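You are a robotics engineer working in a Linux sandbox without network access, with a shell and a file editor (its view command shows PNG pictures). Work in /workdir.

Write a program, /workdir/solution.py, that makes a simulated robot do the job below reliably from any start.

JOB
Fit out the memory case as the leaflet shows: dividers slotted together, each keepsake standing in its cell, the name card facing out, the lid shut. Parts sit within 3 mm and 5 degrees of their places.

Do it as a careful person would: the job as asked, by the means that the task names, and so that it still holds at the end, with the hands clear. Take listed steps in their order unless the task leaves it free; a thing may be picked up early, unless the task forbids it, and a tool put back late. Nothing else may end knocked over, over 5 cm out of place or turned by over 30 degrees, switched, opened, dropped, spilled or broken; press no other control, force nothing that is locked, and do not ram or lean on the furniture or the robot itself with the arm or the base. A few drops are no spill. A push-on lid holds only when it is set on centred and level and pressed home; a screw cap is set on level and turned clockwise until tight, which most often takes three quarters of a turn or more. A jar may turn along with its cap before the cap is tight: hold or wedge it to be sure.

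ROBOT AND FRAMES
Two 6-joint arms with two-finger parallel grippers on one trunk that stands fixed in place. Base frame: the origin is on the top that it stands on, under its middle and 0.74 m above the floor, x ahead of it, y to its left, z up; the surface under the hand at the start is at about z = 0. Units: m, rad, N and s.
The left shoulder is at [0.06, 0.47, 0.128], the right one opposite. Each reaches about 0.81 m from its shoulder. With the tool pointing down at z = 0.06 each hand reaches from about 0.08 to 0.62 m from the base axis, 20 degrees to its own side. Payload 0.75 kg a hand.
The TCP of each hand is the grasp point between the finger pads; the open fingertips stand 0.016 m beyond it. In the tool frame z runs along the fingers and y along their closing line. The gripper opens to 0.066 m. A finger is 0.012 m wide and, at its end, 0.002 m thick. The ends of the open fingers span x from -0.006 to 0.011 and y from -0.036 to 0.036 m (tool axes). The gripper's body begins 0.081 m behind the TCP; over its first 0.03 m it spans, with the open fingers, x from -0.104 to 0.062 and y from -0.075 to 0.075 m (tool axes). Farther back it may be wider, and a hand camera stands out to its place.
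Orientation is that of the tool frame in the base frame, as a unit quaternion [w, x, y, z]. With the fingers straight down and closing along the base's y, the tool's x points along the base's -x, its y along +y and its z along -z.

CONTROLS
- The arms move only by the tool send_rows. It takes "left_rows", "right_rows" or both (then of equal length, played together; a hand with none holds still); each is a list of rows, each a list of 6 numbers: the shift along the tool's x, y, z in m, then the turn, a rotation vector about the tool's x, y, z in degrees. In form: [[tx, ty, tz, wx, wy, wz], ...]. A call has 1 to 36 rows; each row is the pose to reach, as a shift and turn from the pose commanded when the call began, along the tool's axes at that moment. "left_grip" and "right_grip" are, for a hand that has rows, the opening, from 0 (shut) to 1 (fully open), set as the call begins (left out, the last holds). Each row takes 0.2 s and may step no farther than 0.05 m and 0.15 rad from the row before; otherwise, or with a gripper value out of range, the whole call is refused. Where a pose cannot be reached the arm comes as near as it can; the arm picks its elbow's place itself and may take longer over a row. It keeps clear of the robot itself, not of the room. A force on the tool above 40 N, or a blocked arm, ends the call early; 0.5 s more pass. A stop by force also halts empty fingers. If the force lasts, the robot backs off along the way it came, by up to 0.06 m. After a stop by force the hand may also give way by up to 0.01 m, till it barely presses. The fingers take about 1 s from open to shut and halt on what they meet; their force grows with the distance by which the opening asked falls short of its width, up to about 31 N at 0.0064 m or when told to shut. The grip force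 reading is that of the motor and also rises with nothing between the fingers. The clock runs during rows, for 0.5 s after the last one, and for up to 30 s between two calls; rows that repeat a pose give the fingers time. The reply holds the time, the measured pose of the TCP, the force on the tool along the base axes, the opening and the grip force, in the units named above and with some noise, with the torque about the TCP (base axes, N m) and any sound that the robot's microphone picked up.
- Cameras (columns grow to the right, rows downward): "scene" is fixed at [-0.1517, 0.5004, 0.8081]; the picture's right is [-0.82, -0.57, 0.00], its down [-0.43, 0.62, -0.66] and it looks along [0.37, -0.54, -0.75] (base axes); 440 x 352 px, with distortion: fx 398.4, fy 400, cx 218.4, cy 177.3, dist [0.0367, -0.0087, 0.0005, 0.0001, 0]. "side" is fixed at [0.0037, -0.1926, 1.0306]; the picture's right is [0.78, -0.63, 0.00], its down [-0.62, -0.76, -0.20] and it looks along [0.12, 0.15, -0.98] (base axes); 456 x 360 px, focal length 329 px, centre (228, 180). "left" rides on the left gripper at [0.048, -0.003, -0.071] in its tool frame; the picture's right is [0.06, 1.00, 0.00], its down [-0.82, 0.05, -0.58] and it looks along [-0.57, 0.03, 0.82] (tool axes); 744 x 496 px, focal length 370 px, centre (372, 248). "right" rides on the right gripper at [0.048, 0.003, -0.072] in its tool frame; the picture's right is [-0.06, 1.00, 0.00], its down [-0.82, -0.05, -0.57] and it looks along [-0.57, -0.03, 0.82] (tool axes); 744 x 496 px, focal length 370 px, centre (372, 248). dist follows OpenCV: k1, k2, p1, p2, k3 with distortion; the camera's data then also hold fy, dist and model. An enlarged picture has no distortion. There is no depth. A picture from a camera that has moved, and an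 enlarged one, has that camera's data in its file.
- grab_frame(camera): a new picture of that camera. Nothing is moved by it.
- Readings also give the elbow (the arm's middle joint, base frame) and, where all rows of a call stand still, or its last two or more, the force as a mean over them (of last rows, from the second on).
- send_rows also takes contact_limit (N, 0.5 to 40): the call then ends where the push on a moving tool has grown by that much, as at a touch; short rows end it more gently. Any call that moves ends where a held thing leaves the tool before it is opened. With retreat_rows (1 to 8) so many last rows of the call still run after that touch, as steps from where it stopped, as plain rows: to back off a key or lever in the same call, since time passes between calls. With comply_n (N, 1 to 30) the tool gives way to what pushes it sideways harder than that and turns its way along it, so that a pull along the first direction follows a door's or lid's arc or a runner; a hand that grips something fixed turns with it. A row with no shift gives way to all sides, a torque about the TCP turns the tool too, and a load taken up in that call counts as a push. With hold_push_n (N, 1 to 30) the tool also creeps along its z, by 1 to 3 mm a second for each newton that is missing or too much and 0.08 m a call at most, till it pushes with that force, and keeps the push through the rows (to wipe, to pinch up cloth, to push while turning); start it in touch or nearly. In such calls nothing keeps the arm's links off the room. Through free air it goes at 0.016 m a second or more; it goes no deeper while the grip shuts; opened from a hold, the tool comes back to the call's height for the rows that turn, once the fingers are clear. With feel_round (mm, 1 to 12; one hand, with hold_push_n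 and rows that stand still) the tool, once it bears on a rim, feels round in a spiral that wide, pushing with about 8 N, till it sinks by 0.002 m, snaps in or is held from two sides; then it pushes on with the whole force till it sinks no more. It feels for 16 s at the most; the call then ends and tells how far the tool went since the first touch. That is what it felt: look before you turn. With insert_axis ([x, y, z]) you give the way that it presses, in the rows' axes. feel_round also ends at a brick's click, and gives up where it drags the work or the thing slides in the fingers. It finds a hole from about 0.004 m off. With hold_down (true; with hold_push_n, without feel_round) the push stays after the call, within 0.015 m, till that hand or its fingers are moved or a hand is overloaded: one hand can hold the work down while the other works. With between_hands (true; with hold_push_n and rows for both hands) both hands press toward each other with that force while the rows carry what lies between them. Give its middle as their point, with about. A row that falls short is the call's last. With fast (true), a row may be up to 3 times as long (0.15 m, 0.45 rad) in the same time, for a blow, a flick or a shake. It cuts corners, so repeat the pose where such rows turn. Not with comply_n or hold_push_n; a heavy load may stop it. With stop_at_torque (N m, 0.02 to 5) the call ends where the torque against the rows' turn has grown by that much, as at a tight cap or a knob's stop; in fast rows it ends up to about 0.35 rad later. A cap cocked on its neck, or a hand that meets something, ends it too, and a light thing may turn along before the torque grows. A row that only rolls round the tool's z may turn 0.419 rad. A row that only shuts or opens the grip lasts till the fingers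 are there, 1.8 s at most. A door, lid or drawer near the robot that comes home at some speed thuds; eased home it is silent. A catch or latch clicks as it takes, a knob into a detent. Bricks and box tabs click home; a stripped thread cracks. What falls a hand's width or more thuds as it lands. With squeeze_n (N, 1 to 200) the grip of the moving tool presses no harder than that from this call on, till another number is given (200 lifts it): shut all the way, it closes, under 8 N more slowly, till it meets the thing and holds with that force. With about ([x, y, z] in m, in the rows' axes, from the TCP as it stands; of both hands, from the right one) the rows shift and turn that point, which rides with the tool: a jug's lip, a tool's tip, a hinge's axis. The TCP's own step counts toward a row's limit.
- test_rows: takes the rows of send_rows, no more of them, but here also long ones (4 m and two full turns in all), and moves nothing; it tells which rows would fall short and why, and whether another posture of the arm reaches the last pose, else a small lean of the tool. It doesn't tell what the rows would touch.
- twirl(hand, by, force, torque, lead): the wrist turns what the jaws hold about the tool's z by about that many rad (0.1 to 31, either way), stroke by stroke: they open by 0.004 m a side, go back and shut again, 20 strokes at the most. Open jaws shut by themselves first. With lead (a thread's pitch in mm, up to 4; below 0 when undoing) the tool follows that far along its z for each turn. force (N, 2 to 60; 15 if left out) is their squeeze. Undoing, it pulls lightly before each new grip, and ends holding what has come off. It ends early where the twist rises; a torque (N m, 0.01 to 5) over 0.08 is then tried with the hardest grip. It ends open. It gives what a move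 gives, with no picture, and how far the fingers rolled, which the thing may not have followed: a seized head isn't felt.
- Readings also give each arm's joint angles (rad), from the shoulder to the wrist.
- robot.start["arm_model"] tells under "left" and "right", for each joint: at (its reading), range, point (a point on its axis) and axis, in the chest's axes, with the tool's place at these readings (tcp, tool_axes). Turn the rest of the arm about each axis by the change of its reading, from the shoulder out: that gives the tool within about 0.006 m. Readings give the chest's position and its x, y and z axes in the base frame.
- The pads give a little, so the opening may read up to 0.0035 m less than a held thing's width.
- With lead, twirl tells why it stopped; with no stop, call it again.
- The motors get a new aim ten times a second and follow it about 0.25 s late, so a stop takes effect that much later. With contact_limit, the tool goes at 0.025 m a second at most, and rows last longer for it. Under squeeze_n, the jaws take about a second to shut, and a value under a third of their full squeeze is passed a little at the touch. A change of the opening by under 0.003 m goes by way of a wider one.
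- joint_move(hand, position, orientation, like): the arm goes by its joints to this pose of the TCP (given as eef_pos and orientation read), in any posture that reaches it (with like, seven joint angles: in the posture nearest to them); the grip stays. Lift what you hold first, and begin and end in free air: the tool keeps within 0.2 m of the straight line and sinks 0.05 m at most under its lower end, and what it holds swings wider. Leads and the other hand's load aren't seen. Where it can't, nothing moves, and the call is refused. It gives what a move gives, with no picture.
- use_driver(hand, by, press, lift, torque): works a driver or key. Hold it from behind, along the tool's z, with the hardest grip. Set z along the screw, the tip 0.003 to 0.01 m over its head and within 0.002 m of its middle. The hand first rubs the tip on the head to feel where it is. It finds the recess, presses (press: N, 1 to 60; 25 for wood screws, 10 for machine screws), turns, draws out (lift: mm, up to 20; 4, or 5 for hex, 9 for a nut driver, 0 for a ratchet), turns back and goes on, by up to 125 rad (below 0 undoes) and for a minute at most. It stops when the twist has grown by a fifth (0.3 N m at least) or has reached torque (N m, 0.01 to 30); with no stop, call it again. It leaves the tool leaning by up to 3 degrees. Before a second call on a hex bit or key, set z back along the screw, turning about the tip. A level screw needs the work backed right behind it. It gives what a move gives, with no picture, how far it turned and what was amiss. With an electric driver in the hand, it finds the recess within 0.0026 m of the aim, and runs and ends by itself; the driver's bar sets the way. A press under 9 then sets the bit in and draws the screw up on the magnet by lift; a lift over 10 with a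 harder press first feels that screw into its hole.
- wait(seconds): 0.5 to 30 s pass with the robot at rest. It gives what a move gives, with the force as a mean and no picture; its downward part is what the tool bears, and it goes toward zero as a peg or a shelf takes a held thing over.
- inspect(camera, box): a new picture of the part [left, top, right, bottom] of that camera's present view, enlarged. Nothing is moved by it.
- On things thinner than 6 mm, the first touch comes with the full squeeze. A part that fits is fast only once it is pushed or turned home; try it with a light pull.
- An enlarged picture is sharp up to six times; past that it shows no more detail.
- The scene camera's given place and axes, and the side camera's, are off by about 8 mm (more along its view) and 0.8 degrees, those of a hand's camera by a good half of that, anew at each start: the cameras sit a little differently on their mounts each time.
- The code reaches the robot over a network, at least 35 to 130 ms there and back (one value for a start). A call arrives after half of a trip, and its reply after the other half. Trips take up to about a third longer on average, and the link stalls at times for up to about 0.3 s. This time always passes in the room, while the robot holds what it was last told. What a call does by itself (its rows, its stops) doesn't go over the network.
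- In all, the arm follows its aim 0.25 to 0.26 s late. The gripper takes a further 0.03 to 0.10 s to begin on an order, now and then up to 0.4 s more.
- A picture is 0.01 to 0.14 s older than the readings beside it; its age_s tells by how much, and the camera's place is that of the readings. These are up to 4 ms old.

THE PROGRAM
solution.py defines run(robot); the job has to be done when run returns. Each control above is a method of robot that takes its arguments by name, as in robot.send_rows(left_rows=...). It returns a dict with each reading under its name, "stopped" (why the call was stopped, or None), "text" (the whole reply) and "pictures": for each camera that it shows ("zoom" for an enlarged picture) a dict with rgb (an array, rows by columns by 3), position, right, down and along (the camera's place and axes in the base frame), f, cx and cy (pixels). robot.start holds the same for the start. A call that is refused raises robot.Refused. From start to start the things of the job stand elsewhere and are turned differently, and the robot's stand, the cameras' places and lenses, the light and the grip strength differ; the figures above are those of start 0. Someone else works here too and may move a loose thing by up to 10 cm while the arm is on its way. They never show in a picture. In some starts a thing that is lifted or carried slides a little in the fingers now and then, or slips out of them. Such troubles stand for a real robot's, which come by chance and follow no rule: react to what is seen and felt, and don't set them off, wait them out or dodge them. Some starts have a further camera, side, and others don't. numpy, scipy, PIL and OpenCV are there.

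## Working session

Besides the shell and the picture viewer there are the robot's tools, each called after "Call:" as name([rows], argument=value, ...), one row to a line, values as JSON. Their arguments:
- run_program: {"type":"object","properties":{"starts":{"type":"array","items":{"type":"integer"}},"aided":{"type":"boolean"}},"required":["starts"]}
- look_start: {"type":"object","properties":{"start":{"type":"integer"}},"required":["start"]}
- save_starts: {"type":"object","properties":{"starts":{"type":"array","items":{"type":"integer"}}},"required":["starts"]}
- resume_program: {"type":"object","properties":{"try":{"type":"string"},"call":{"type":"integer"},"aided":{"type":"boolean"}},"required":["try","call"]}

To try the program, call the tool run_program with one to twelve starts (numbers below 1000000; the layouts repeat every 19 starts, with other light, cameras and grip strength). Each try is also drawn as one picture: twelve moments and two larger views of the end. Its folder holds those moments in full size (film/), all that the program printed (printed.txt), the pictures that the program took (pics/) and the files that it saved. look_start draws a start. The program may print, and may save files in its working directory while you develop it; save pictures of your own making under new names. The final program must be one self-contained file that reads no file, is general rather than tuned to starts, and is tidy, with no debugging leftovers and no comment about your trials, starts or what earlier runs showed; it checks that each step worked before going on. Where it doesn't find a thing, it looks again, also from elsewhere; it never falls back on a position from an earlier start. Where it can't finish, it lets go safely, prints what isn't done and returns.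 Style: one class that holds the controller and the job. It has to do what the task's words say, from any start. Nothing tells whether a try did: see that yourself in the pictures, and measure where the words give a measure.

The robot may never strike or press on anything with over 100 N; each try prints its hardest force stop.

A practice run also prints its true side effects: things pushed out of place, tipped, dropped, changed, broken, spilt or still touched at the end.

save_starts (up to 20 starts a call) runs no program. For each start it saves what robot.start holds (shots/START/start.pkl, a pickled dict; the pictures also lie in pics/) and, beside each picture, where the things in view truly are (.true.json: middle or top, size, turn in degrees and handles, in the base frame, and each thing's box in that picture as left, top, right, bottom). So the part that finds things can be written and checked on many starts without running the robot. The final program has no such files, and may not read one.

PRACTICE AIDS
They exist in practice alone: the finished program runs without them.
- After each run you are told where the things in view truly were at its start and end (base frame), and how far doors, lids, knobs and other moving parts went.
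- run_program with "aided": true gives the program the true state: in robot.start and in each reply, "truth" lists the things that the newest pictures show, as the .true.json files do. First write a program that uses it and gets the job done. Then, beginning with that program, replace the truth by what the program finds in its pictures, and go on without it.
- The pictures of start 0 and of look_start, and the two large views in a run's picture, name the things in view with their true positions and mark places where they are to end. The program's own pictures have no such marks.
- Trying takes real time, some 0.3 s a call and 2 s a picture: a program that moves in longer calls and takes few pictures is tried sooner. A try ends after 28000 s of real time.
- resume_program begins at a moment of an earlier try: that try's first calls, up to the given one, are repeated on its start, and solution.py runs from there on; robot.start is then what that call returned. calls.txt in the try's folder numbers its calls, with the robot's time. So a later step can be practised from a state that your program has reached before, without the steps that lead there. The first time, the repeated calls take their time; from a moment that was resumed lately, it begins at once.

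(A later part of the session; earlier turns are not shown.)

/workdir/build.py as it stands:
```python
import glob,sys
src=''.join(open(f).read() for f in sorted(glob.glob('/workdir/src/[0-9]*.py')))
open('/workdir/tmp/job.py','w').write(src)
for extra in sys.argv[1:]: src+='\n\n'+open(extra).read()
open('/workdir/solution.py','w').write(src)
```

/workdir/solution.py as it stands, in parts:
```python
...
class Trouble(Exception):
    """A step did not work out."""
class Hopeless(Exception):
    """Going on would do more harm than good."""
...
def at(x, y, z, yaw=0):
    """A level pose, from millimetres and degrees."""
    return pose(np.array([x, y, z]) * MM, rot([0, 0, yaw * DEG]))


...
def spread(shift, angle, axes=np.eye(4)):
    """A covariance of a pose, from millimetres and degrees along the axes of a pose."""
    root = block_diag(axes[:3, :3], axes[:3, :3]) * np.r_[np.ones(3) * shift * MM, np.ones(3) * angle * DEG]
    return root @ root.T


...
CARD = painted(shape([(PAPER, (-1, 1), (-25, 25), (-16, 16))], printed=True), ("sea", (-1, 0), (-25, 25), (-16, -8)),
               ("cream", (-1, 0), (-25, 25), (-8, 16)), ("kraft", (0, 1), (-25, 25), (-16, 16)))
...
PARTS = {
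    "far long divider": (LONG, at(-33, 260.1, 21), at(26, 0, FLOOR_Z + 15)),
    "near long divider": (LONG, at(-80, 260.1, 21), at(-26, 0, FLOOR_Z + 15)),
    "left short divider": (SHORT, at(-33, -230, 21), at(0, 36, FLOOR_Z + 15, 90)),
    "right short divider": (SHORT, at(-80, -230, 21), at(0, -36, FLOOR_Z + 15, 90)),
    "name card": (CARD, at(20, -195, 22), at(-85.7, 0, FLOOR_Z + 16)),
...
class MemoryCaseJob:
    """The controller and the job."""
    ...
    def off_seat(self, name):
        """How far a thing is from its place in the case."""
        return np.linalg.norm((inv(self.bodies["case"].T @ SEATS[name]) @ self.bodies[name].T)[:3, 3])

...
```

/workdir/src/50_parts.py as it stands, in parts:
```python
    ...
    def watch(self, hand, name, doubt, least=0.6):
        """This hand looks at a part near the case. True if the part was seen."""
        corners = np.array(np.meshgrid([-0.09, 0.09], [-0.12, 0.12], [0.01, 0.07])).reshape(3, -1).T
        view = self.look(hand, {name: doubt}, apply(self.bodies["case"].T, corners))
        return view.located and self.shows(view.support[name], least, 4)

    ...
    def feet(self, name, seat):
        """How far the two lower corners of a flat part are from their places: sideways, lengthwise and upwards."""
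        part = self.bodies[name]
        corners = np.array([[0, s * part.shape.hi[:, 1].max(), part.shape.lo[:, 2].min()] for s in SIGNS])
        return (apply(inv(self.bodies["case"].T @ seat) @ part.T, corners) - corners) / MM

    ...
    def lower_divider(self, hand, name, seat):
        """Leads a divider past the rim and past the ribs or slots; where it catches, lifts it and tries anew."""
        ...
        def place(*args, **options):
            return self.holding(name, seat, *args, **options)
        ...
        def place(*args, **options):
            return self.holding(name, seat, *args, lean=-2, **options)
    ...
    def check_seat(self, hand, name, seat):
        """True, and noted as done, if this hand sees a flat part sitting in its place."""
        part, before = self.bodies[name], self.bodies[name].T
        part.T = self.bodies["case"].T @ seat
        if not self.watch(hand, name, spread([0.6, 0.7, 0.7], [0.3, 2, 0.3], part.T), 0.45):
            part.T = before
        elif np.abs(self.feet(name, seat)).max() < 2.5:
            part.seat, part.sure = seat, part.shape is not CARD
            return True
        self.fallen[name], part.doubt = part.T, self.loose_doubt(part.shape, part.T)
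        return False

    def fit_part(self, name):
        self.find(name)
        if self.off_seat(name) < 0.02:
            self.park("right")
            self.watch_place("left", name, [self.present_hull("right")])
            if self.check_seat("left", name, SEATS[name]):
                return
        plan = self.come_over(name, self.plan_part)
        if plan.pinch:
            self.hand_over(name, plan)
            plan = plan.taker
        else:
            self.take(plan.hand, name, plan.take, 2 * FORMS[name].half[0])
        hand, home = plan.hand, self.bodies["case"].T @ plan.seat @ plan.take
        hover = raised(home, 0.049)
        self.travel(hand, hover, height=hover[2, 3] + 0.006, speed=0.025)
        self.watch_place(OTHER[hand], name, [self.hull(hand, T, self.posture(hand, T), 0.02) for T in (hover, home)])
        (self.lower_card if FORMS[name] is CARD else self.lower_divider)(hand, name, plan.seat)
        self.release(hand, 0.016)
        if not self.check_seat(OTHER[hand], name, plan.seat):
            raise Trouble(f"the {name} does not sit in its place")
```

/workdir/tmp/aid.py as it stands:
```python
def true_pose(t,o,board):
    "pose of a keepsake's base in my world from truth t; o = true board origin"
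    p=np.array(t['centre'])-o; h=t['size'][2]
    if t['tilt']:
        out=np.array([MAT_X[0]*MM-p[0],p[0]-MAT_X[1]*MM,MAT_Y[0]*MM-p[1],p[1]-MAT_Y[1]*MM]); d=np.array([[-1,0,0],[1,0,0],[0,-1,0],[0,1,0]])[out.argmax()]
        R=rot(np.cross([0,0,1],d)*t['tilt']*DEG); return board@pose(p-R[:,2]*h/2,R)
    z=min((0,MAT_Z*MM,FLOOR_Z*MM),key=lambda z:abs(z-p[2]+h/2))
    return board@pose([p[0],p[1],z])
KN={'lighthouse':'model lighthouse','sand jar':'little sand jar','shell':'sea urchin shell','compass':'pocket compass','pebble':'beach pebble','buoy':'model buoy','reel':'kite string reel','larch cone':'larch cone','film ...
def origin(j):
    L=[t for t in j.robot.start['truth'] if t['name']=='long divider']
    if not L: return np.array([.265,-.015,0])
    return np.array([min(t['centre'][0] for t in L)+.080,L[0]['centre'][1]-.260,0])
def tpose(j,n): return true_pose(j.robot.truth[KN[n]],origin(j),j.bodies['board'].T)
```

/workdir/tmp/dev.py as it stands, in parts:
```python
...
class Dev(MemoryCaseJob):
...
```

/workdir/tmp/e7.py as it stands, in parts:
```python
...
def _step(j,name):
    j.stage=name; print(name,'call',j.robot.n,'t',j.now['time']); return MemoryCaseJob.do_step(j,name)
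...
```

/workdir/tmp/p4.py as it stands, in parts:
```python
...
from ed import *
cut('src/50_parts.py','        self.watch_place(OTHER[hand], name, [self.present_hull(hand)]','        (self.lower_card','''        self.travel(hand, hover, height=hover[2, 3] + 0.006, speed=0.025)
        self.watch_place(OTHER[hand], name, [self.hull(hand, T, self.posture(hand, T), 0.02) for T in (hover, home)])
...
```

View /workdir/tmp/m1.png

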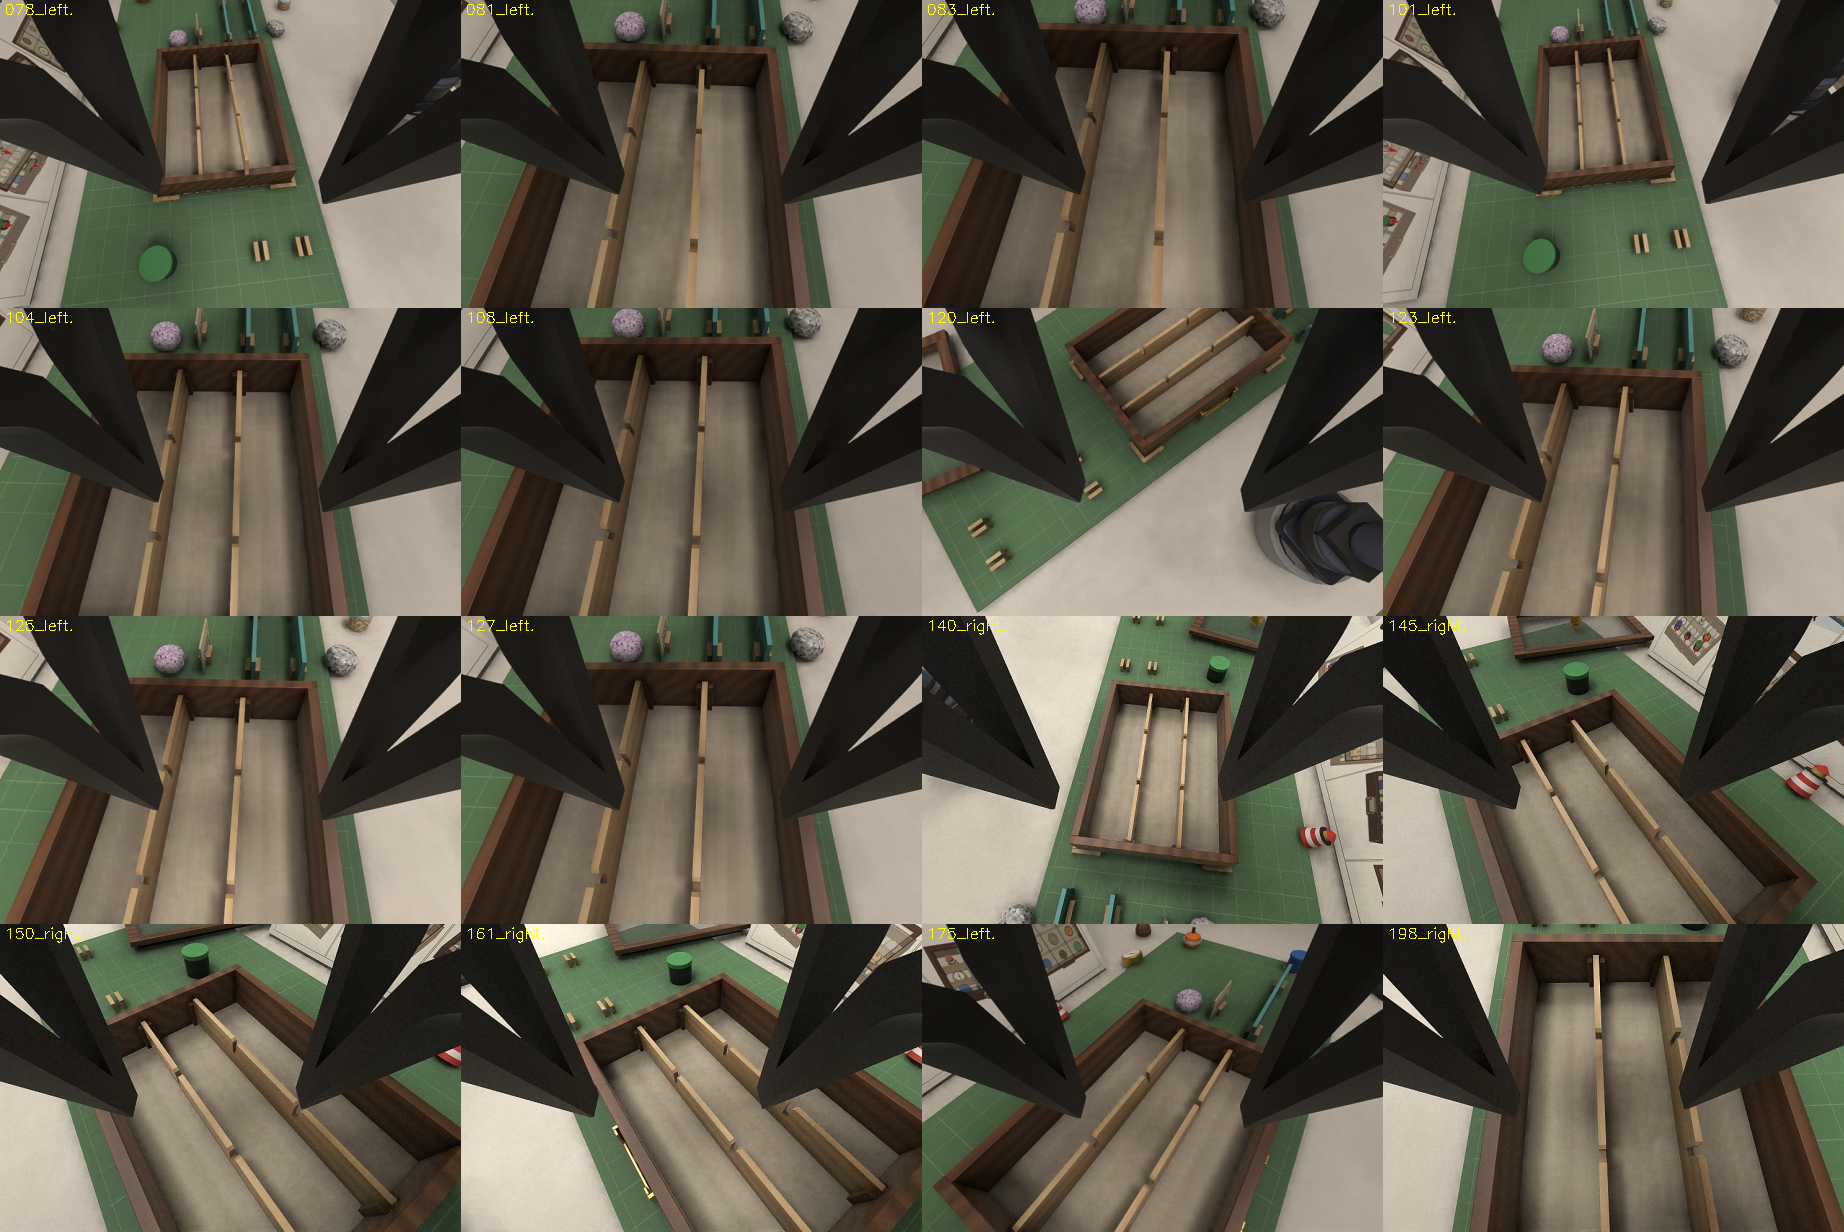

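```bash
cd /workdir; export OMP_NUM_THREADS=1 OPENBLAS_NUM_THREADS=1; python3 - <<'E'
def sub(f,a,b):
    p='src/'+f; s=open(p).read(); assert s.count(a)==1,(f,a,s.count(a)); open(p,'w').write(s.replace(a,b))
sub('50_parts.py','''        """True, and noted as done, if this hand sees a flat part sitting in its place."""
        part, before = self.bodies[name], self.bodies[name].T
        part.T = self.bodies["case"].T @ seat
        if not self.watch(hand, name, spread([0.6, 0.7, 0.7], [0.3, 2, 0.3], part.T), 0.45):
            part.T = before
        elif np.abs(self.feet(name, seat)).max() < 2.5:
            part.seat, part.sure = seat, part.shape is not CARD
            return True
''','''        """True, and noted as done, if this hand sees a flat part sitting in its place. Measures one that is stuck on its way in."""
        part, before = self.bodies[name], self.bodies[name].T
        for up, shift, angle, least in ((0, [0.6, 0.7, 0.7], [0.3, 2, 0.3], 0.45), (14, [2, 1, 9], [4, 2, 1], 0.65)):
            part.T = self.bodies["case"].T @ seat @ at(0, 0, up)
            if self.watch(hand, name, spread(shift, angle, part.T), least):
                if np.abs(self.feet(name, seat)).max() < 2.5:
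                    part.seat, part.sure = seat, part.shape is not CARD
                    return True
                break
            part.T = before
''')
sub('50_parts.py','if self.off_seat(name) < 0.02:','if self.off_seat(name) < 0.05:')
E
cat > tmp/e11.py <<'E'
# a forced let-go over the case, once, for the near long divider; stops after it
def _lower(j,hand,name,seat):
    if name=='near long divider' and not getattr(j,'forced',0):
        j.forced=1; raise Trouble('forced let-go')
    MemoryCaseJob.lower_divider(j,hand,name,seat)
def _step4(j,name):
    if name not in list(PARTS)[:2]: raise Hopeless('enough')
    _step(j,name)
Dev.lower_divider=_lower; Dev.do_step=_step4; Dev.sup=0
LONGEST_TIME=380
E
python3 build.py tmp/dev.py tmp/aid.py tmp/e7.py tmp/e11.py; python3 -c "import ast;ast.parse(open('solution.py').read())"
```

```text
(no output)
```

Call:
run_program(starts=[101,6003,105,5016,48,57], aided=true)

```text
start 101: the program ran to its end; ended at 145 s after 71 calls; force stops 0; side effects: none; picture: runs/033_start101/film.png
truly, at the start (base frame, m): long divider middle [0.185, 0.245, 0.021], turned -90.0 degrees; short divider middle [0.185, -0.245, 0.021], turned -90.0 degrees; long divider middle [0.232, 0.245, 0.021], turned -90.0 degrees; short divider middle [0.232, -0.245, 0.021], turned -90.0 degrees; model lighthouse middle [0.458, -0.087, 0.02], turned 98.0 degrees; little sand jar middle [0.104, -0.289, 0.016], turned 155.0 degrees; sea urchin shell middle [0.323, -0.198, 0.017], turned 173.0 degrees; pocket compass middle [0.457, -0.254, 0.011], turned -86.0 degrees; beach pebble middle [0.138, -0.21, 0.012], turned -131.0 degrees; model buoy middle [0.399, -0.353, 0.021], turned -122.0 degrees; kite string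 reel middle [0.226, -0.365, 0.019], turned -35.0 degrees; larch cone middle [0.505, -0.355, 0.016], turned -170.0 degrees; green-topped film tub middle [0.342, 0.176, 0.021], turned -14.0 degrees; glazed lid middle [0.42, 0.328, 0.02], turned -14.0 degrees; seaside name card middle [0.285, -0.21, 0.022], turned -90.0 degrees; memory case middle [0.262, -0.015, 0.028], turned -90.0 degrees
truly, at the end (base frame, m): long divider middle [0.24, -0.016, 0.026], turned -90.0 degrees; short divider middle [0.185, -0.245, 0.021], turned -90.0 degrees; long divider middle [0.291, -0.016, 0.026], turned -90.0 degrees; short divider middle [0.232, -0.245, 0.021], turned -90.0 degrees; model lighthouse middle [0.458, -0.087, 0.02], turned 98.0 degrees; little sand jar middle [0.104, -0.289, 0.016], turned 155.0 degrees; sea urchin shell middle [0.323, -0.198, 0.017], turned 173.0 degrees; pocket compass middle [0.457, -0.254, 0.011], turned -86.0 degrees; beach pebble middle [0.138, -0.21, 0.012], turned -131.0 degrees; model buoy middle [0.399, -0.353, 0.021], turned -122.0 degrees; kite string reel middle [0.226, -0.365, 0.019], turned -35.0 degrees; larch cone middle [0.505, -0.355, 0.016], turned -170.0 degrees; green-topped film tub middle [0.342, 0.176, 0.021], turned -14.0 degrees; glazed lid middle [0.42, 0.328, 0.02], turned -14.0 degrees; seaside name card middle [0.285, -0.21, 0.022], turned -90.0 degrees; folded cream baby top middle [0.403, 0.736, 0.034], turned -89.0 degrees
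   spot v3 left  []
   spot v4 right  [('lighthouse', ([1.3, -0.1, 0.4], 'tilt', 29)), ('shell', ([-0.1, -0.0, 0.0], 'tilt', 0)), ('buoy', ([0.0, 0.2, 0.0], 'tilt', 0))]
   spot v7 right  [('sand jar', ([-0.3, 0.7, 0.0], 'tilt', 0)), ('reel', ([-0.1, -0.0, 0.0], 'tilt', 0)), ('larch cone', ([0.4, 0.0, 0.0], 'tilt', 0))]
   spot v8 right  [('film tub', ([-0.3, -0.0, 0.0], 'tilt', 0))]
   spot v9 right  [('compass', ([-0.2, 0.1, -0.1], 'tilt', 17)), ('pebble', ([1.2, -1.3, 0.8], 'tilt', 17))]
   spot v10 left  [('lid', ([-0.5, -0.4, 0.3], 'tilt', 2))]
far long divider call 15 t 50.6
   sight v11 moved 0.2 [105. 105.] tilt 0 off 266.9  
   sight v12 moved 0.7 [117. 117.] tilt 0 off 267.5  
   grasp left 3.1 of 4.0 33.0 [-0.21 -0.74  0.79 -0.19 -0.12 -0.11] pitch 0 call 25
      change [-0.6 -0.7 -0.2  0.  -0.3  0.1]       [[-2.2, 1.4, 40.4], [-2.1, 1.3, 46.5]] [118. 146.] c 30 v 14
      change [-0.2  0.4  0.2 -0.1 -0.  -0.1]       [[-0.5, 0.2, 26.4], [-0.7, 0.2, 27.2]] [124. 132.] c 35 v 16
      change [ 0.1  0.1 -0.2  0.  -0.  -0.1]       [[-0.6, 0.6, 14.1], [-0.7, 0.6, 14.9]] [ 97. 121.] c 40 v 18
      change [-0.1  0.1  0.2  0.1  0.   0.1]       [[-0.2, -0.3, -0.5], [-0.6, -0.3, 0.2]] [74. 79.] c 43 v 20
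       [[-0.0, -0.4, -0.5], [0.1, -0.4, -0.4]] [88. 92.] c 47 v 21
near long divider call 47 t 93.7
   sight v22 moved 0.1 [60. 60.] tilt 0 off 266.1  
   sight v23 moved 0.1 [65. 65.] tilt 0 off 266.2  
   grasp left 3.1 of 4.0 33.3 [ 0.45 -0.7   0.46 -0.19 -0.28 -0.01] pitch 0 call 58
Mishap: forced let-go.
   spot v26 left  [('near long divider', None)]
       [[0.3, 0.1, 0.0], [0.2, 0.1, 0.1]] [144. 148.] c 70 v 27
Stopped: enough. Not done: left short divider, right short divider, lighthouse, sand jar, shell, compass, pebble, buoy, reel, larch cone, film tub, name card, lid.
calls 71 views 27 robot time 145.0 real 233

start 6003: the program ran to its end; ended at 149 s after 73 calls; force stops 0; side effects: none; picture: runs/033_start6003/film.png
truly, at the start (base frame, m): long divider middle [0.135, 0.245, 0.021], turned -90.0 degrees; short divider middle [0.135, -0.245, 0.021], turned -90.0 degrees; long divider middle [0.182, 0.245, 0.021], turned -90.0 degrees; short divider middle [0.182, -0.245, 0.021], turned -90.0 degrees; model lighthouse middle [0.089, 0.011, 0.019], turned 39.0 degrees; little sand jar middle [0.481, -0.291, 0.016], turned -20.0 degrees; sea urchin shell middle [0.359, -0.052, 0.017], turned 22.0 degrees; pocket compass middle [0.31, -0.171, 0.013], turned -147.0 degrees; beach pebble middle [0.335, -0.265, 0.016], turned -60.0 degrees; model buoy middle [0.384, -0.109, 0.021], turned -154.0 degrees; kite string reel middle [0.415, -0.381, 0.016], turned 14.0 degrees; larch cone middle [0.043, -0.194, 0.016], turned 129.0 degrees; green-topped film tub middle [0.37, 0.076, 0.021], turned 44.0 degrees; glazed lid middle [0.308, 0.25, 0.021], turned -90.0 degrees; seaside name card middle [0.235, -0.21, 0.022], turned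 -90.0 degrees; memory case leaflet middle [0.53, -0.014, 0.133], turned -88.0 degrees
truly, at the end (base frame, m): long divider middle [0.189, -0.015, 0.026], turned -90.0 degrees; short divider middle [0.135, -0.245, 0.021], turned -90.0 degrees; long divider middle [0.242, -0.016, 0.026], turned -90.0 degrees; short divider middle [0.182, -0.245, 0.021], turned -90.0 degrees; model lighthouse middle [0.089, 0.011, 0.019], turned 39.0 degrees; little sand jar middle [0.481, -0.291, 0.016], turned -20.0 degrees; sea urchin shell middle [0.359, -0.052, 0.017], turned 22.0 degrees; pocket compass middle [0.31, -0.171, 0.013], turned -147.0 degrees; beach pebble middle [0.335, -0.265, 0.016], turned -60.0 degrees; model buoy middle [0.384, -0.109, 0.021], turned -154.0 degrees; kite string reel middle [0.415, -0.381, 0.016], turned 14.0 degrees; larch cone middle [0.043, -0.194, 0.016], turned 129.0 degrees; green-topped film tub middle [0.37, 0.076, 0.021], turned 44.0 degrees; glazed lid middle [0.308, 0.25, 0.021], turned -90.0 degrees; seaside name card middle [0.235, -0.21, 0.022], turned -90.0 degrees; pink twine spool middle [0.575, -0.55, 0.025], turned 90.0 degrees
   spot v3 left  [('lid', ([-0.1, 0.0, -0.0], 'tilt', 0)), ('lighthouse', ([-0.6, -0.2, 0.4], 'tilt', 19)), ('shell', ([-0.3, 0.2, 0.0], 'tilt', 0)), ('film tub', ([0.4, 0.0, 0.0], 'tilt', 0))]
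   spot v4 right  [('compass', ([-0.7, 0.0, 0.0], 'tilt', 0)), ('buoy', ([-0.2, -0.1, 0.0], 'tilt', 0))]
   spot v7 left  []
   spot v8 left  [('larch cone', ([0.0, -0.3, 0.0], 'tilt', 0))]
   spot v9 left  []
   spot v10 right  [('pebble', ([-0.2, -0.2, 0.0], 'tilt', 0)), ('reel', ([0.8, -0.5, 0.1], 'tilt', 13))]
   spot v11 right  [('sand jar', ([-0.5, 0.3, 0.0], 'tilt', 0))]
far long divider call 17 t 53.4
   sight v12 moved 0.5 [107. 107.] tilt 0 off 267.2  
   sight v13 moved 0.3 [65. 65.] tilt 0 off 266.9  
   grasp left 3.0 of 4.0 27.6 [-0.51 -0.32 -0.2  -0.06 -0.16 -0.16] pitch 0 call 25
      change [-0.9  0.1  0.   0.1 -0.6 -0.1]       [[0.2, 5.3, 39.8], [-0.6, 5.2, 45.7]] [131. 150.] c 30 v 15
      change [ 0.   0.2  0.5 -2.1 -0.  -0. ]       [[1.0, -0.3, 30.6], [1.0, -0.4, 24.6]] [128. 141.] c 35 v 17
      change [-0.  -0.4 -0.4 -0.2 -0.   0.1]       [[0.0, -0.9, 19.6], [0.3, -0.9, 18.8]] [123. 139.] c 42 v 19
      change [ 0.2 -1.  -0.1 -0.2  0.1 -0.2]       [[0.5, -0.4, -0.4], [0.9, -0.4, -0.4]] [74. 81.] c 45 v 21
       [[0.5, -0.7, -0.1], [0.5, -0.7, -0.1]] [97. 98.] c 49 v 22
near long divider call 49 t 98.1
   sight v23 moved 0.3 [59. 59.] tilt 0 off 266.8  
   sight v24 moved 0.1 [65. 65.] tilt 0 off 266.7  
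   grasp left 3.0 of 4.0 26.6 [-0.59 -0.28  0.33 -0.2   0.02 -0.08] pitch 0 call 59
Mishap: forced let-go.
   spot v27 right  [('near long divider', None)]
       [[-0.2, 0.5, -0.2], [-0.2, 0.5, -0.5]] [86. 87.] c 72 v 28
Stopped: enough. Not done: left short divider, right short divider, lighthouse, sand jar, shell, compass, pebble, buoy, reel, larch cone, film tub, name card, lid.
calls 73 views 28 robot time 148.9 real 223

start 105: the program ran to its end; ended at 274 s after 110 calls; force stops 0; side effects: none; picture: runs/033_start105/film.png
truly, at the start (base frame, m): long divider middle [0.185, 0.245, 0.021], turned -90.0 degrees; short divider middle [0.185, -0.245, 0.021], turned -90.0 degrees; long divider middle [0.232, 0.245, 0.021], turned -90.0 degrees; short divider middle [0.232, -0.245, 0.021], turned -90.0 degrees; model lighthouse middle [0.432, -0.151, 0.022], turned 27.0 degrees; little sand jar middle [0.343, -0.29, 0.022], turned 25.0 degrees; sea urchin shell middle [0.412, 0.08, 0.017], turned 170.0 degrees; pocket compass middle [0.444, -0.215, 0.013], turned 34.0 degrees; beach pebble middle [0.442, -0.079, 0.016], turned 129.0 degrees; model buoy middle [0.138, -0.251, 0.017], turned -144.0 degrees; kite string reel middle [0.514, -0.317, 0.013], turned 94.0 degrees; larch cone middle [0.065, -0.165, 0.016], turned -109.0 degrees; green-topped film tub middle [0.397, 0.03, 0.021], turned 177.0 degrees; glazed lid middle [0.369, 0.298, 0.021], turned 82.0 degrees; seaside name card middle [0.285, -0.21, 0.022], turned -90.0 degrees; memory case middle [0.262, -0.015, 0.028], turned -90.0 degrees
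truly, at the end (base frame, m): long divider middle [0.208, -0.015, 0.013], turned -90.0 degrees; short divider middle [0.185, -0.245, 0.021], turned -90.0 degrees; long divider middle [0.292, -0.015, 0.026], turned -90.0 degrees; short divider middle [0.232, -0.245, 0.021], turned -90.0 degrees; model lighthouse middle [0.432, -0.151, 0.022], turned 27.0 degrees; little sand jar middle [0.343, -0.29, 0.022], turned 25.0 degrees; sea urchin shell middle [0.412, 0.08, 0.017], turned 170.0 degrees; pocket compass middle [0.444, -0.215, 0.013], turned 34.0 degrees; beach pebble middle [0.442, -0.079, 0.016], turned 129.0 degrees; model buoy middle [0.138, -0.251, 0.017], turned -144.0 degrees; kite string reel middle [0.514, -0.317, 0.013], turned 94.0 degrees; larch cone middle [0.065, -0.165, 0.016], turned -109.0 degrees; green-topped film tub middle [0.397, 0.03, 0.021], turned 177.0 degrees; glazed lid middle [0.369, 0.298, 0.021], turned 82.0 degrees; seaside name card middle [0.285, -0.21, 0.022], turned -90.0 degrees; cream keepsake tray middle [0.402, 0.74, 0.013], turned -90.0 degrees
9 t 55.7
   sight v13 moved 0.3 [103. 103.] tilt 0 off 267.1  
   sight v14 moved 0.2 [112. 113.] tilt 0 off 267.3  
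   grasp left 3.2 of 4.0 33.2 [ 2.12 -2.77  1.49 -0.23 -0.36 -0.06] pitch 0 call 29
      change [ 1.2 -0.4  0.4  0.1 -0.2  0. ]       [[2.7, 5.9, 39.9], [2.8, 5.8, 46.4]] [135. 154.] c 34 v 16
      change [ 0.3  0.2  0.4 -2.9 -0.1 -0. ]       [[-0.1, -0.3, 36.6], [0.3, -0.6, 26.0]] [136. 149.] c 41 v 18
      change [-0.4 -0.4 -0.1 -0.   0.  -0. ]       [[1.1, -0.3, 33.1], [1.1, -0.3, 32.2]] [136. 149.] c 46 v 20
      change [ 0.  -0.1  0.2  0.  -0.1  0. ]       [[0.5, -0.4, 17.7], [-0.2, -0.4, 17.8]] [112. 143.] c 53 v 22
      change [-0.1 -0.7 -0.1 -0.   0.   0. ]       [[0.6, -0.9, -0.3], [0.2, -0.9, 0.3]] [ 94. 101.] c 56 v 24
       [[0.5, -0.8, -0.1], [0.7, -0.8, -0.0]] [113. 117.] c 60 v 25
near long divider call 60 t 107.1
   sight v26 moved 0.4 [108. 108.] tilt 0 off 266.1  
   sight v27 moved 0.6 [111. 111.] tilt 0 off 266.6  
   grasp left 3.2 of 4.0 32.6 [ 0.55  0.13  0.27 -0.22 -0.14  0.04] pitch 0 call 69
Mishap: forced let-go.
   spot v30 right  [('near long divider', None)]
      NOT SEEN [ 1. 77.] located True v 31
      NOT SEEN [ 89. 185.] located True v 32
Mishap: no hand can get at the near long divider.
   spot v35 left  [('near long divider', None)]
      NOT SEEN [  2. 118.] located True v 36
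      NOT SEEN [ 90. 193.] located True v 37
   spot v38 left  [('near long divider', None)]
   sight v38 moved inf [6118.08, 2.4, 0.67] tilt 114 off 59.7  
   spot v39 left  [('near long divider', None)]
   sight v39 moved inf [10078.33, 2.81, 0.63] tilt 90 off 34.1  
Mishap: no hand can get at the near long divider.
   spot v42 left  [('near long divider', None)]
      NOT SEEN [ 5. 77.] located True v 43
      NOT SEEN [ 89. 185.] located True v 44
Mishap: no hand can get at the near long divider.
   spot v47 left  [('near long divider', None)]
      NOT SEEN [ 3. 78.] located True v 48
      NOT SEEN [ 91. 185.] located True v 49
Mishap: no hand can get at the near long divider.
   spot v52 left  [('near long divider', None)]
      NOT SEEN [ 2. 75.] located True v 53
      NOT SEEN [ 87. 183.] located True v 54
Mishap: no hand can get at the near long divider.
Stopped: too many mishaps with the near long divider. Not done: near long divider, left short divider, right short divider, lighthouse, sand jar, shell, compass, pebble, buoy, reel, larch cone, film tub, name card, lid.
calls 110 views 54 robot time 274.0 real 423

start 5016: the program ran to its end; ended at 155 s after 76 calls; force stops 0; side effects: none; picture: runs/033_start5016/film.png
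truly, at the start (base frame, m): long divider middle [0.185, 0.245, 0.021], turned -90.0 degrees; short divider middle [0.185, -0.245, 0.021], turned -90.0 degrees; long divider middle [0.232, 0.245, 0.021], turned -90.0 degrees; short divider middle [0.232, -0.245, 0.021], turned -90.0 degrees; model lighthouse middle [0.137, -0.149, 0.018], turned 13.0 degrees; little sand jar middle [0.265, -0.319, 0.022], turned 72.0 degrees; sea urchin shell middle [0.402, 0.091, 0.017], turned -29.0 degrees; pocket compass middle [0.384, -0.34, 0.013], turned 33.0 degrees; beach pebble middle [0.138, 0.045, 0.012], turned 6.0 degrees; model buoy middle [0.163, -0.35, 0.021], turned 86.0 degrees; kite string reel middle [0.324, -0.279, 0.019], turned 2.0 degrees; larch cone middle [0.238, -0.383, 0.022], turned -100.0 degrees; green-topped film tub middle [0.064, 0.143, 0.015], turned -105.0 degrees; glazed lid middle [0.358, 0.25, 0.021], turned -90.0 degrees; seaside name card middle [0.285, -0.21, 0.022], turned -90.0 degrees; memory case middle [0.262, -0.015, 0.028], turned -90.0 degrees
truly, at the end (base frame, m): long divider middle [0.239, -0.016, 0.026], turned -90.0 degrees; short divider middle [0.185, -0.245, 0.021], turned -90.0 degrees; long divider middle [0.292, -0.017, 0.026], turned -90.0 degrees; short divider middle [0.232, -0.245, 0.021], turned -90.0 degrees; model lighthouse middle [0.137, -0.149, 0.018], turned 13.0 degrees; little sand jar middle [0.265, -0.319, 0.022], turned 72.0 degrees; sea urchin shell middle [0.402, 0.091, 0.017], turned -29.0 degrees; pocket compass middle [0.384, -0.34, 0.013], turned 33.0 degrees; beach pebble middle [0.138, 0.045, 0.012], turned 6.0 degrees; model buoy middle [0.163, -0.35, 0.021], turned 86.0 degrees; kite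 string reel middle [0.324, -0.279, 0.019], turned 2.0 degrees; larch cone middle [0.238, -0.383, 0.022], turned -100.0 degrees; green-topped film tub middle [0.064, 0.143, 0.015], turned -105.0 degrees; glazed lid middle [0.358, 0.25, 0.021], turned -90.0 degrees; seaside name card middle [0.285, -0.21, 0.022], turned -90.0 degrees; folded cream baby top middle [0.403, 0.736, 0.034], turned -89.0 degrees
   spot v3 left  [('lid', ([-0.4, -0.2, 0.7], 'tilt', 0)), ('shell', ([-0.4, -0.2, 0.0], 'tilt', 0)), ('pebble', ([0.5, -0.2, 0.7], 'tilt', 17))]
   spot v4 right  [('lighthouse', ([-0.1, 0.3, -0.2], 'tilt', 16)), ('sand jar', ([-0.3, 0.4, 0.0], 'tilt', 0)), ('larch cone', ([0.4, -0.3, 0.0], 'tilt', 0))]
   spot v7 left  [('film tub', ([-0.0, 0.1, 0.0], 'tilt', 0))]
   spot v8 left  []
   spot v9 left  []
   spot v10 right  [('compass', ([-0.7, 0.4, 0.0], 'tilt', 0)), ('buoy', ([0.1, 0.2, 0.0], 'tilt', 0)), ('reel', ([-0.3, 0.2, 0.0], 'tilt', 0))]
far long divider call 15 t 44.5
   sight v11 moved 0.8 [109. 109.] tilt 0 off 267.6  
   sight v12 moved 0.1 [116. 117.] tilt 0 off 267.6  
   grasp left 3.2 of 4.0 25.6 [ 0.13 -0.5   0.64  0.07 -0.2  -0.15] pitch 0 call 23
      change [ 0.9 -1.3  0.3 -0.2 -0.4  0. ]       [[2.5, 4.5, 39.2], [1.5, 4.4, 44.8]] [114. 119.] c 28 v 14
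      change [-0.2  0.7  0.9 -0.7 -0.  -0. ]       [[-0.9, -0.1, 30.1], [-0.0, -0.2, 27.9]] [119. 127.] c 35 v 16
      change [ 0.  -0.8 -0.5  0.   0.   0. ]       [[0.4, -0.5, 19.4], [0.2, -0.5, 19.1]] [ 98. 121.] c 42 v 18
      change [-0.   3.3 -0.2  0.1  0.  -0.1]       [[0.5, 2.8, 0.3], [0.6, 2.8, 0.1]] [ 98. 103.] c 45 v 20
       [[0.2, -0.9, -0.2], [1.2, -0.9, -0.6]] [89. 91.] c 49 v 21
near long divider call 49 t 94.8
   sight v22 moved 0.2 [61. 61.] tilt 0 off 266.4  
   sight v23 moved 0.8 [116. 117.] tilt 0 off 267.2  
   grasp left 3.2 of 4.0 25.5 [ 0.23  0.19 -0.15 -0.   -0.09  0.01] pitch 0 call 60
Mishap: forced let-go.
   spot v26 right  []
   spot v27 right  [('near long divider', None)]
       [[-0.3, 0.1, -0.1], [-0.1, 0.1, -0.2]] [109. 111.] c 75 v 28
Stopped: enough. Not done: left short divider, right short divider, lighthouse, sand jar, shell, compass, pebble, buoy, reel, larch cone, film tub, name card, lid.
calls 76 views 28 robot time 155.2 real 231

start 48: the program ran to its end; ended at 214 s after 113 calls; force stops 0; side effects: none; picture: runs/033_start48/film.png
truly, at the start (base frame, m): long divider middle [0.185, 0.245, 0.021], turned -90.0 degrees; short divider middle [0.185, -0.245, 0.021], turned -90.0 degrees; long divider middle [0.232, 0.245, 0.021], turned -90.0 degrees; short divider middle [0.232, -0.245, 0.021], turned -90.0 degrees; model lighthouse middle [0.432, -0.151, 0.022], turned 27.0 degrees; little sand jar middle [0.343, -0.29, 0.022], turned 25.0 degrees; sea urchin shell middle [0.412, 0.08, 0.017], turned 170.0 degrees; pocket compass middle [0.444, -0.215, 0.013], turned 34.0 degrees; beach pebble middle [0.442, -0.079, 0.016], turned 129.0 degrees; model buoy middle [0.138, -0.251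, 0.017], turned -144.0 degrees; kite string reel middle [0.514, -0.317, 0.013], turned 94.0 degrees; larch cone middle [0.065, -0.165, 0.016], turned -109.0 degrees; green-topped film tub middle [0.397, 0.03, 0.021], turned 177.0 degrees; glazed lid middle [0.369, 0.298, 0.021], turned 82.0 degrees; seaside name card middle [0.285, -0.21, 0.022], turned -90.0 degrees; memory case middle [0.262, -0.015, 0.028], turned -90.0 degrees
truly, at the end (base frame, m): long divider middle [0.239, -0.016, 0.026], turned -90.0 degrees; short divider middle [0.185, -0.245, 0.021], turned -90.0 degrees; long divider middle [0.291, -0.016, 0.026], turned -90.0 degrees; short divider middle [0.232, -0.245, 0.021], turned -90.0 degrees; model lighthouse middle [0.432, -0.151, 0.022], turned 27.0 degrees; little sand jar middle [0.343, -0.29, 0.022], turned 25.0 degrees; sea urchin shell middle [0.412, 0.08, 0.017], turned 170.0 degrees; pocket compass middle [0.444, -0.215, 0.013], turned 34.0 degrees; beach pebble middle [0.442, -0.079, 0.016], turned 129.0 degrees; model buoy middle [0.138, -0.251, 0.017], turned -144.0 degrees; kite string reel middle [0.514, -0.317, 0.013], turned 94.0 degrees; larch cone middle [0.065, -0.165, 0.016], turned -109.0 degrees; green-topped film tub middle [0.397, 0.03, 0.021], turned 177.0 degrees; glazed lid middle [0.369, 0.298, 0.021], turned 82.0 degrees; seaside name card middle [0.285, -0.21, 0.022], turned -90.0 degrees; folded cream baby top middle [0.402, 0.736, 0.034], turned -89.0 degrees
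'lighthouse', ([0.2, 0.0, 0.0], 'tilt', 0)), ('compass', ([-0.5, 0.1, 0.0], 'tilt', 0))]
   spot v7 right  [('sand jar', ([-0.2, 0.0, 0.0], 'tilt', 0)), ('reel', ([0.1, 0.1, 0.0], 'tilt', 0))]
   spot v8 right  []
   spot v9 right  [('larch cone', ([0.4, 0.7, 0.0], 'tilt', 0))]
   spot v10 left  [('lid', ([-0.1, -0.2, -0.2], 'tilt', 0))]
   spot v11 left  []
   spot v12 left  [('buoy', ([-0.1, 1.0, -0.0], 'tilt', 22))]
far long divider call 19 t 61.5
   sight v13 moved 0.5 [110. 110.] tilt 0 off 267.3  
   sight v14 moved 0.4 [114. 115.] tilt 0 off 267.6  
   grasp left 3.3 of 4.0 26.7 [ 0.29  0.34  0.19 -0.07  0.08  0.09] pitch 0 call 27
      change [ 0.8 -1.1 -0.1  0.1 -0.   0. ]       [[3.2, 1.1, 43.3], [1.2, 1.0, 46.4]] [148. 177.] c 32 v 16
      change [ 0.  -0.1  0.5 -1.6 -0.  -0.3]       [[-1.0, -0.0, 27.8], [0.9, -0.0, 25.7]] [146. 156.] c 36 v 18
      change [ 0.2  0.  -0.1  0.1 -0.   0.1]       [[-0.6, 0.0, 17.4], [-0.6, 0.0, 18.5]] [128. 142.] c 43 v 20
      change [-0.2 -0.5 -0.  -0.2 -0.  -0. ]       [[-0.5, -0.9, -0.2], [-0.2, -0.9, -0.4]] [55. 62.] c 46 v 22
       [[0.0, -0.6, -0.6], [-0.1, -0.6, -0.5]] [70. 72.] c 50 v 23
near long divider call 50 t 103.4
   sight v24 moved 0.1 [62. 62.] tilt 0 off 266.3  
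   sight v25 moved 0.1 [65. 65.] tilt 0 off 266.4  
   grasp left 3.3 of 4.0 25.8 [-0.16 -1.51  0.39 -0.21 -0.02 -0.46] pitch 0 call 61
Mishap: forced let-go.
   spot v28 right  []
   spot v29 right  [('near long divider', None)]
      NOT SEEN [  2. 142.] located True v 30
       [[3.5, 5.1, -1.2], [1.5, 1.1, 39.5]] [158. 220.] c 77 v 31
   sight v32 moved 1.0 [47. 56.] tilt 11 off 19.1  
   sight v33 moved 1.6 [116. 127.] tilt 11 off 19.8  
   grasp left 3.3 of 4.0 25.8 [ 0.32  0.13 -1.37  0.24  0.1  -0.04] pitch 0 call 87
      change [ 1.3  3.7 -1.2 -0.2  0.1 -0.1]       [[1.8, 5.1, 48.4], [2.3, 5.1, 47.3]] [ 92. 108.] c 92 v 35
      change [-0.4  0.7 -0.2 -0.7  0.   0.2]       [[1.1, 0.1, 34.1], [0.1, 0.0, 30.9]] [139. 152.] c 97 v 37
      change [ 0.1 -0.  -0.1  0.   0.  -0. ]       [[0.2, 0.6, 18.9], [-0.2, 0.6, 18.4]] [146. 155.] c 104 v 39
      change [ 0.  -0.4 -0.1  0.1 -0.  -0.1]       [[0.4, -0.1, -0.3], [0.4, -0.1, -0.8]] [87. 90.] c 107 v 41
       [[0.2, -0.3, -0.1], [-0.1, -0.3, -0.4]] [114. 118.] c 111 v 42
Stopped: enough. Not done: left short divider, right short divider, lighthouse, sand jar, shell, compass, pebble, buoy, reel, larch cone, film tub, name card, lid.
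calls 113 views 42 robot time 214.4 real 310

start 57: the program ran to its end; ended at 240 s after 138 calls; force stops 0; side effects: none; picture: runs/033_start57/film.png
truly, at the start (base frame, m): long divider middle [0.185, 0.245, 0.021], turned -90.0 degrees; short divider middle [0.185, -0.245, 0.021], turned -90.0 degrees; long divider middle [0.232, 0.245, 0.021], turned -90.0 degrees; short divider middle [0.232, -0.245, 0.021], turned -90.0 degrees; model lighthouse middle [0.137, -0.149, 0.018], turned 13.0 degrees; little sand jar middle [0.265, -0.319, 0.022], turned 72.0 degrees; sea urchin shell middle [0.402, 0.091, 0.017], turned -29.0 degrees; pocket compass middle [0.384, -0.34, 0.013], turned 33.0 degrees; beach pebble middle [0.138, 0.045, 0.012], turned 6.0 degrees; model buoy middle [0.163, -0.35, 0.021], turned 86.0 degrees; kite string reel middle [0.324, -0.279, 0.019], turned 2.0 degrees; larch cone middle [0.238, -0.383, 0.022], turned -100.0 degrees; green-topped film tub middle [0.064, 0.143, 0.015], turned -105.0 degrees; glazed lid middle [0.358, 0.25, 0.021], turned -90.0 degrees; seaside name card middle [0.285, -0.21, 0.022], turned -90.0 degrees; memory case middle [0.262, -0.015, 0.028], turned -90.0 degrees
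truly, at the end (base frame, m): long divider middle [0.24, -0.016, 0.026], turned -90.0 degrees; short divider middle [0.185, -0.245, 0.021], turned -90.0 degrees; long divider middle [0.292, -0.016, 0.026], turned -90.0 degrees; short divider middle [0.232, -0.245, 0.021], turned -90.0 degrees; model lighthouse middle [0.137, -0.149, 0.018], turned 13.0 degrees; little sand jar middle [0.265, -0.319, 0.022], turned 72.0 degrees; sea urchin shell middle [0.402, 0.091, 0.017], turned -29.0 degrees; pocket compass middle [0.384, -0.34, 0.013], turned 33.0 degrees; beach pebble middle [0.138, 0.045, 0.012], turned 6.0 degrees; model buoy middle [0.163, -0.35, 0.021], turned 86.0 degrees; kite string reel middle [0.324, -0.279, 0.019], turned 2.0 degrees; larch cone middle [0.238, -0.383, 0.022], turned -100.0 degrees; green-topped film tub middle [0.064, 0.143, 0.015], turned -105.0 degrees; glazed lid middle [0.358, 0.25, 0.021], turned -90.0 degrees; seaside name card middle [0.285, -0.21, 0.022], turned -90.0 degrees; cream keepsake tray middle [0.402, 0.74, 0.013], turned -90.0 degrees

   spot v10 right  [('compass', ([-0.4, 0.2, 0.0], 'tilt', 0)), ('buoy', ([0.0, 0.2, 0.0], 'tilt', 0)), ('reel', ([-0.1, 0.1, 0.0], 'tilt', 0))]
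far long divider call 15 t 46.3
   sight v11 moved 0.2 [64. 64.] tilt 0 off 266.8  
   sight v12 moved 0.2 [91. 91.] tilt 0 off 267.0  
   grasp left 3.2 of 4.0 21.8 [ 0.55 -0.13  0.36 -0.08 -0.31 -0.14] pitch 0 call 25
      change [-1.1  0.6  0.4  0.1  0.1  0.2]       [[-0.8, 2.1, 43.8], [-1.3, 2.1, 46.9]] [142. 170.] c 30 v 14
      change [ 0.1  0.5  0.6 -3.8 -0.1  0.4]       [[0.5, -0.1, 31.1], [-0.4, -0.4, 19.9]] [138. 149.] c 34 v 16
      change [-0.3 -0.9 -0.1  1.5  0.1 -0.7]       [[-1.1, -0.6, 18.0], [1.0, -0.7, 23.7]] [130. 152.] c 38 v 18
      change [-0.2 -0.8 -0.5 -0.1  0.1  0.1]       [[-0.0, -1.0, 15.6], [-0.8, -1.0, 16.7]] [114. 144.] c 45 v 20
      change [ 0.  -0.5 -0.4 -1.3  0.  -0. ]       [[0.6, -1.0, 3.7], [0.5, -1.0, -0.0]] [112. 136.] c 48 v 22
      change [ 0.1 -1.5  1.4 -0.3 -0.  -0.1]       [[-0.0, -1.2, 0.0], [0.6, -1.2, -0.0]] [83. 88.] c 51 v 24
       [[0.0, -0.9, -0.2], [0.5, -0.9, -0.3]] [67. 69.] c 55 v 25
near long divider call 55 t 100.8
   sight v26 moved 0.3 [94. 94.] tilt 0 off 266.7  
   sight v27 moved 0.3 [140. 141.] tilt 0 off 266.8  
   grasp left 3.2 of 4.0 21.7 [ 1.12 -0.08  0.17 -0.13 -0.24  0.19] pitch 0 call 66
Mishap: forced let-go.
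   spot v30 right  [('near long divider', None)]
      NOT SEEN [  7. 133.] located True v 31
      NOT SEEN [111. 218.] located True v 32
   sight v33 moved 2.0 [86. 97.] tilt 90 off 10.2  
   sight v34 moved 0.6 [ 93. 108.] tilt 90 off 10.4  
   grasp right 29.0 of 30.0 22.3 [ 0.92  0.87 -2.5   0.1  -0.37  0.07] pitch 90 call 95
   grasp left 3.2 of 4.0 21.8 [ 0.42 -0.31  0.58 -0.14 -0.25 -0.06] pitch 0 call 110
      change [-1.   0.  -0.3  0.9 -0.2  0.1]       [[-0.3, 0.8, 43.9], [-2.3, 0.7, 48.2]] [135. 145.] c 118 v 39
      change [-0.2 -2.   0.3 -3.4  0.   0.4]       [[0.7, -1.9, 32.8], [-1.4, -2.2, 21.9]] [149. 160.] c 122 v 41
      change [-0.1 -0.2 -0.3 -0.   0.1 -0.1]       [[0.1, -0.7, 18.1], [0.2, -0.7, 17.8]] [152. 164.] c 129 v 43
      change [ 0.4 -0.6  0.4 -0.1 -0.   0.2]       [[0.9, -0.8, -0.5], [0.0, -0.8, 0.3]] [109. 121.] c 132 v 45
       [[0.4, -1.0, -0.0], [0.5, -1.0, -0.1]] [139. 148.] c 136 v 46
Stopped: enough. Not done: left short divider, right short divider, lighthouse, sand jar, shell, compass, pebble, buoy, reel, larch cone, film tub, name card, lid.
calls 138 views 46 robot time 239.5 real 365
```

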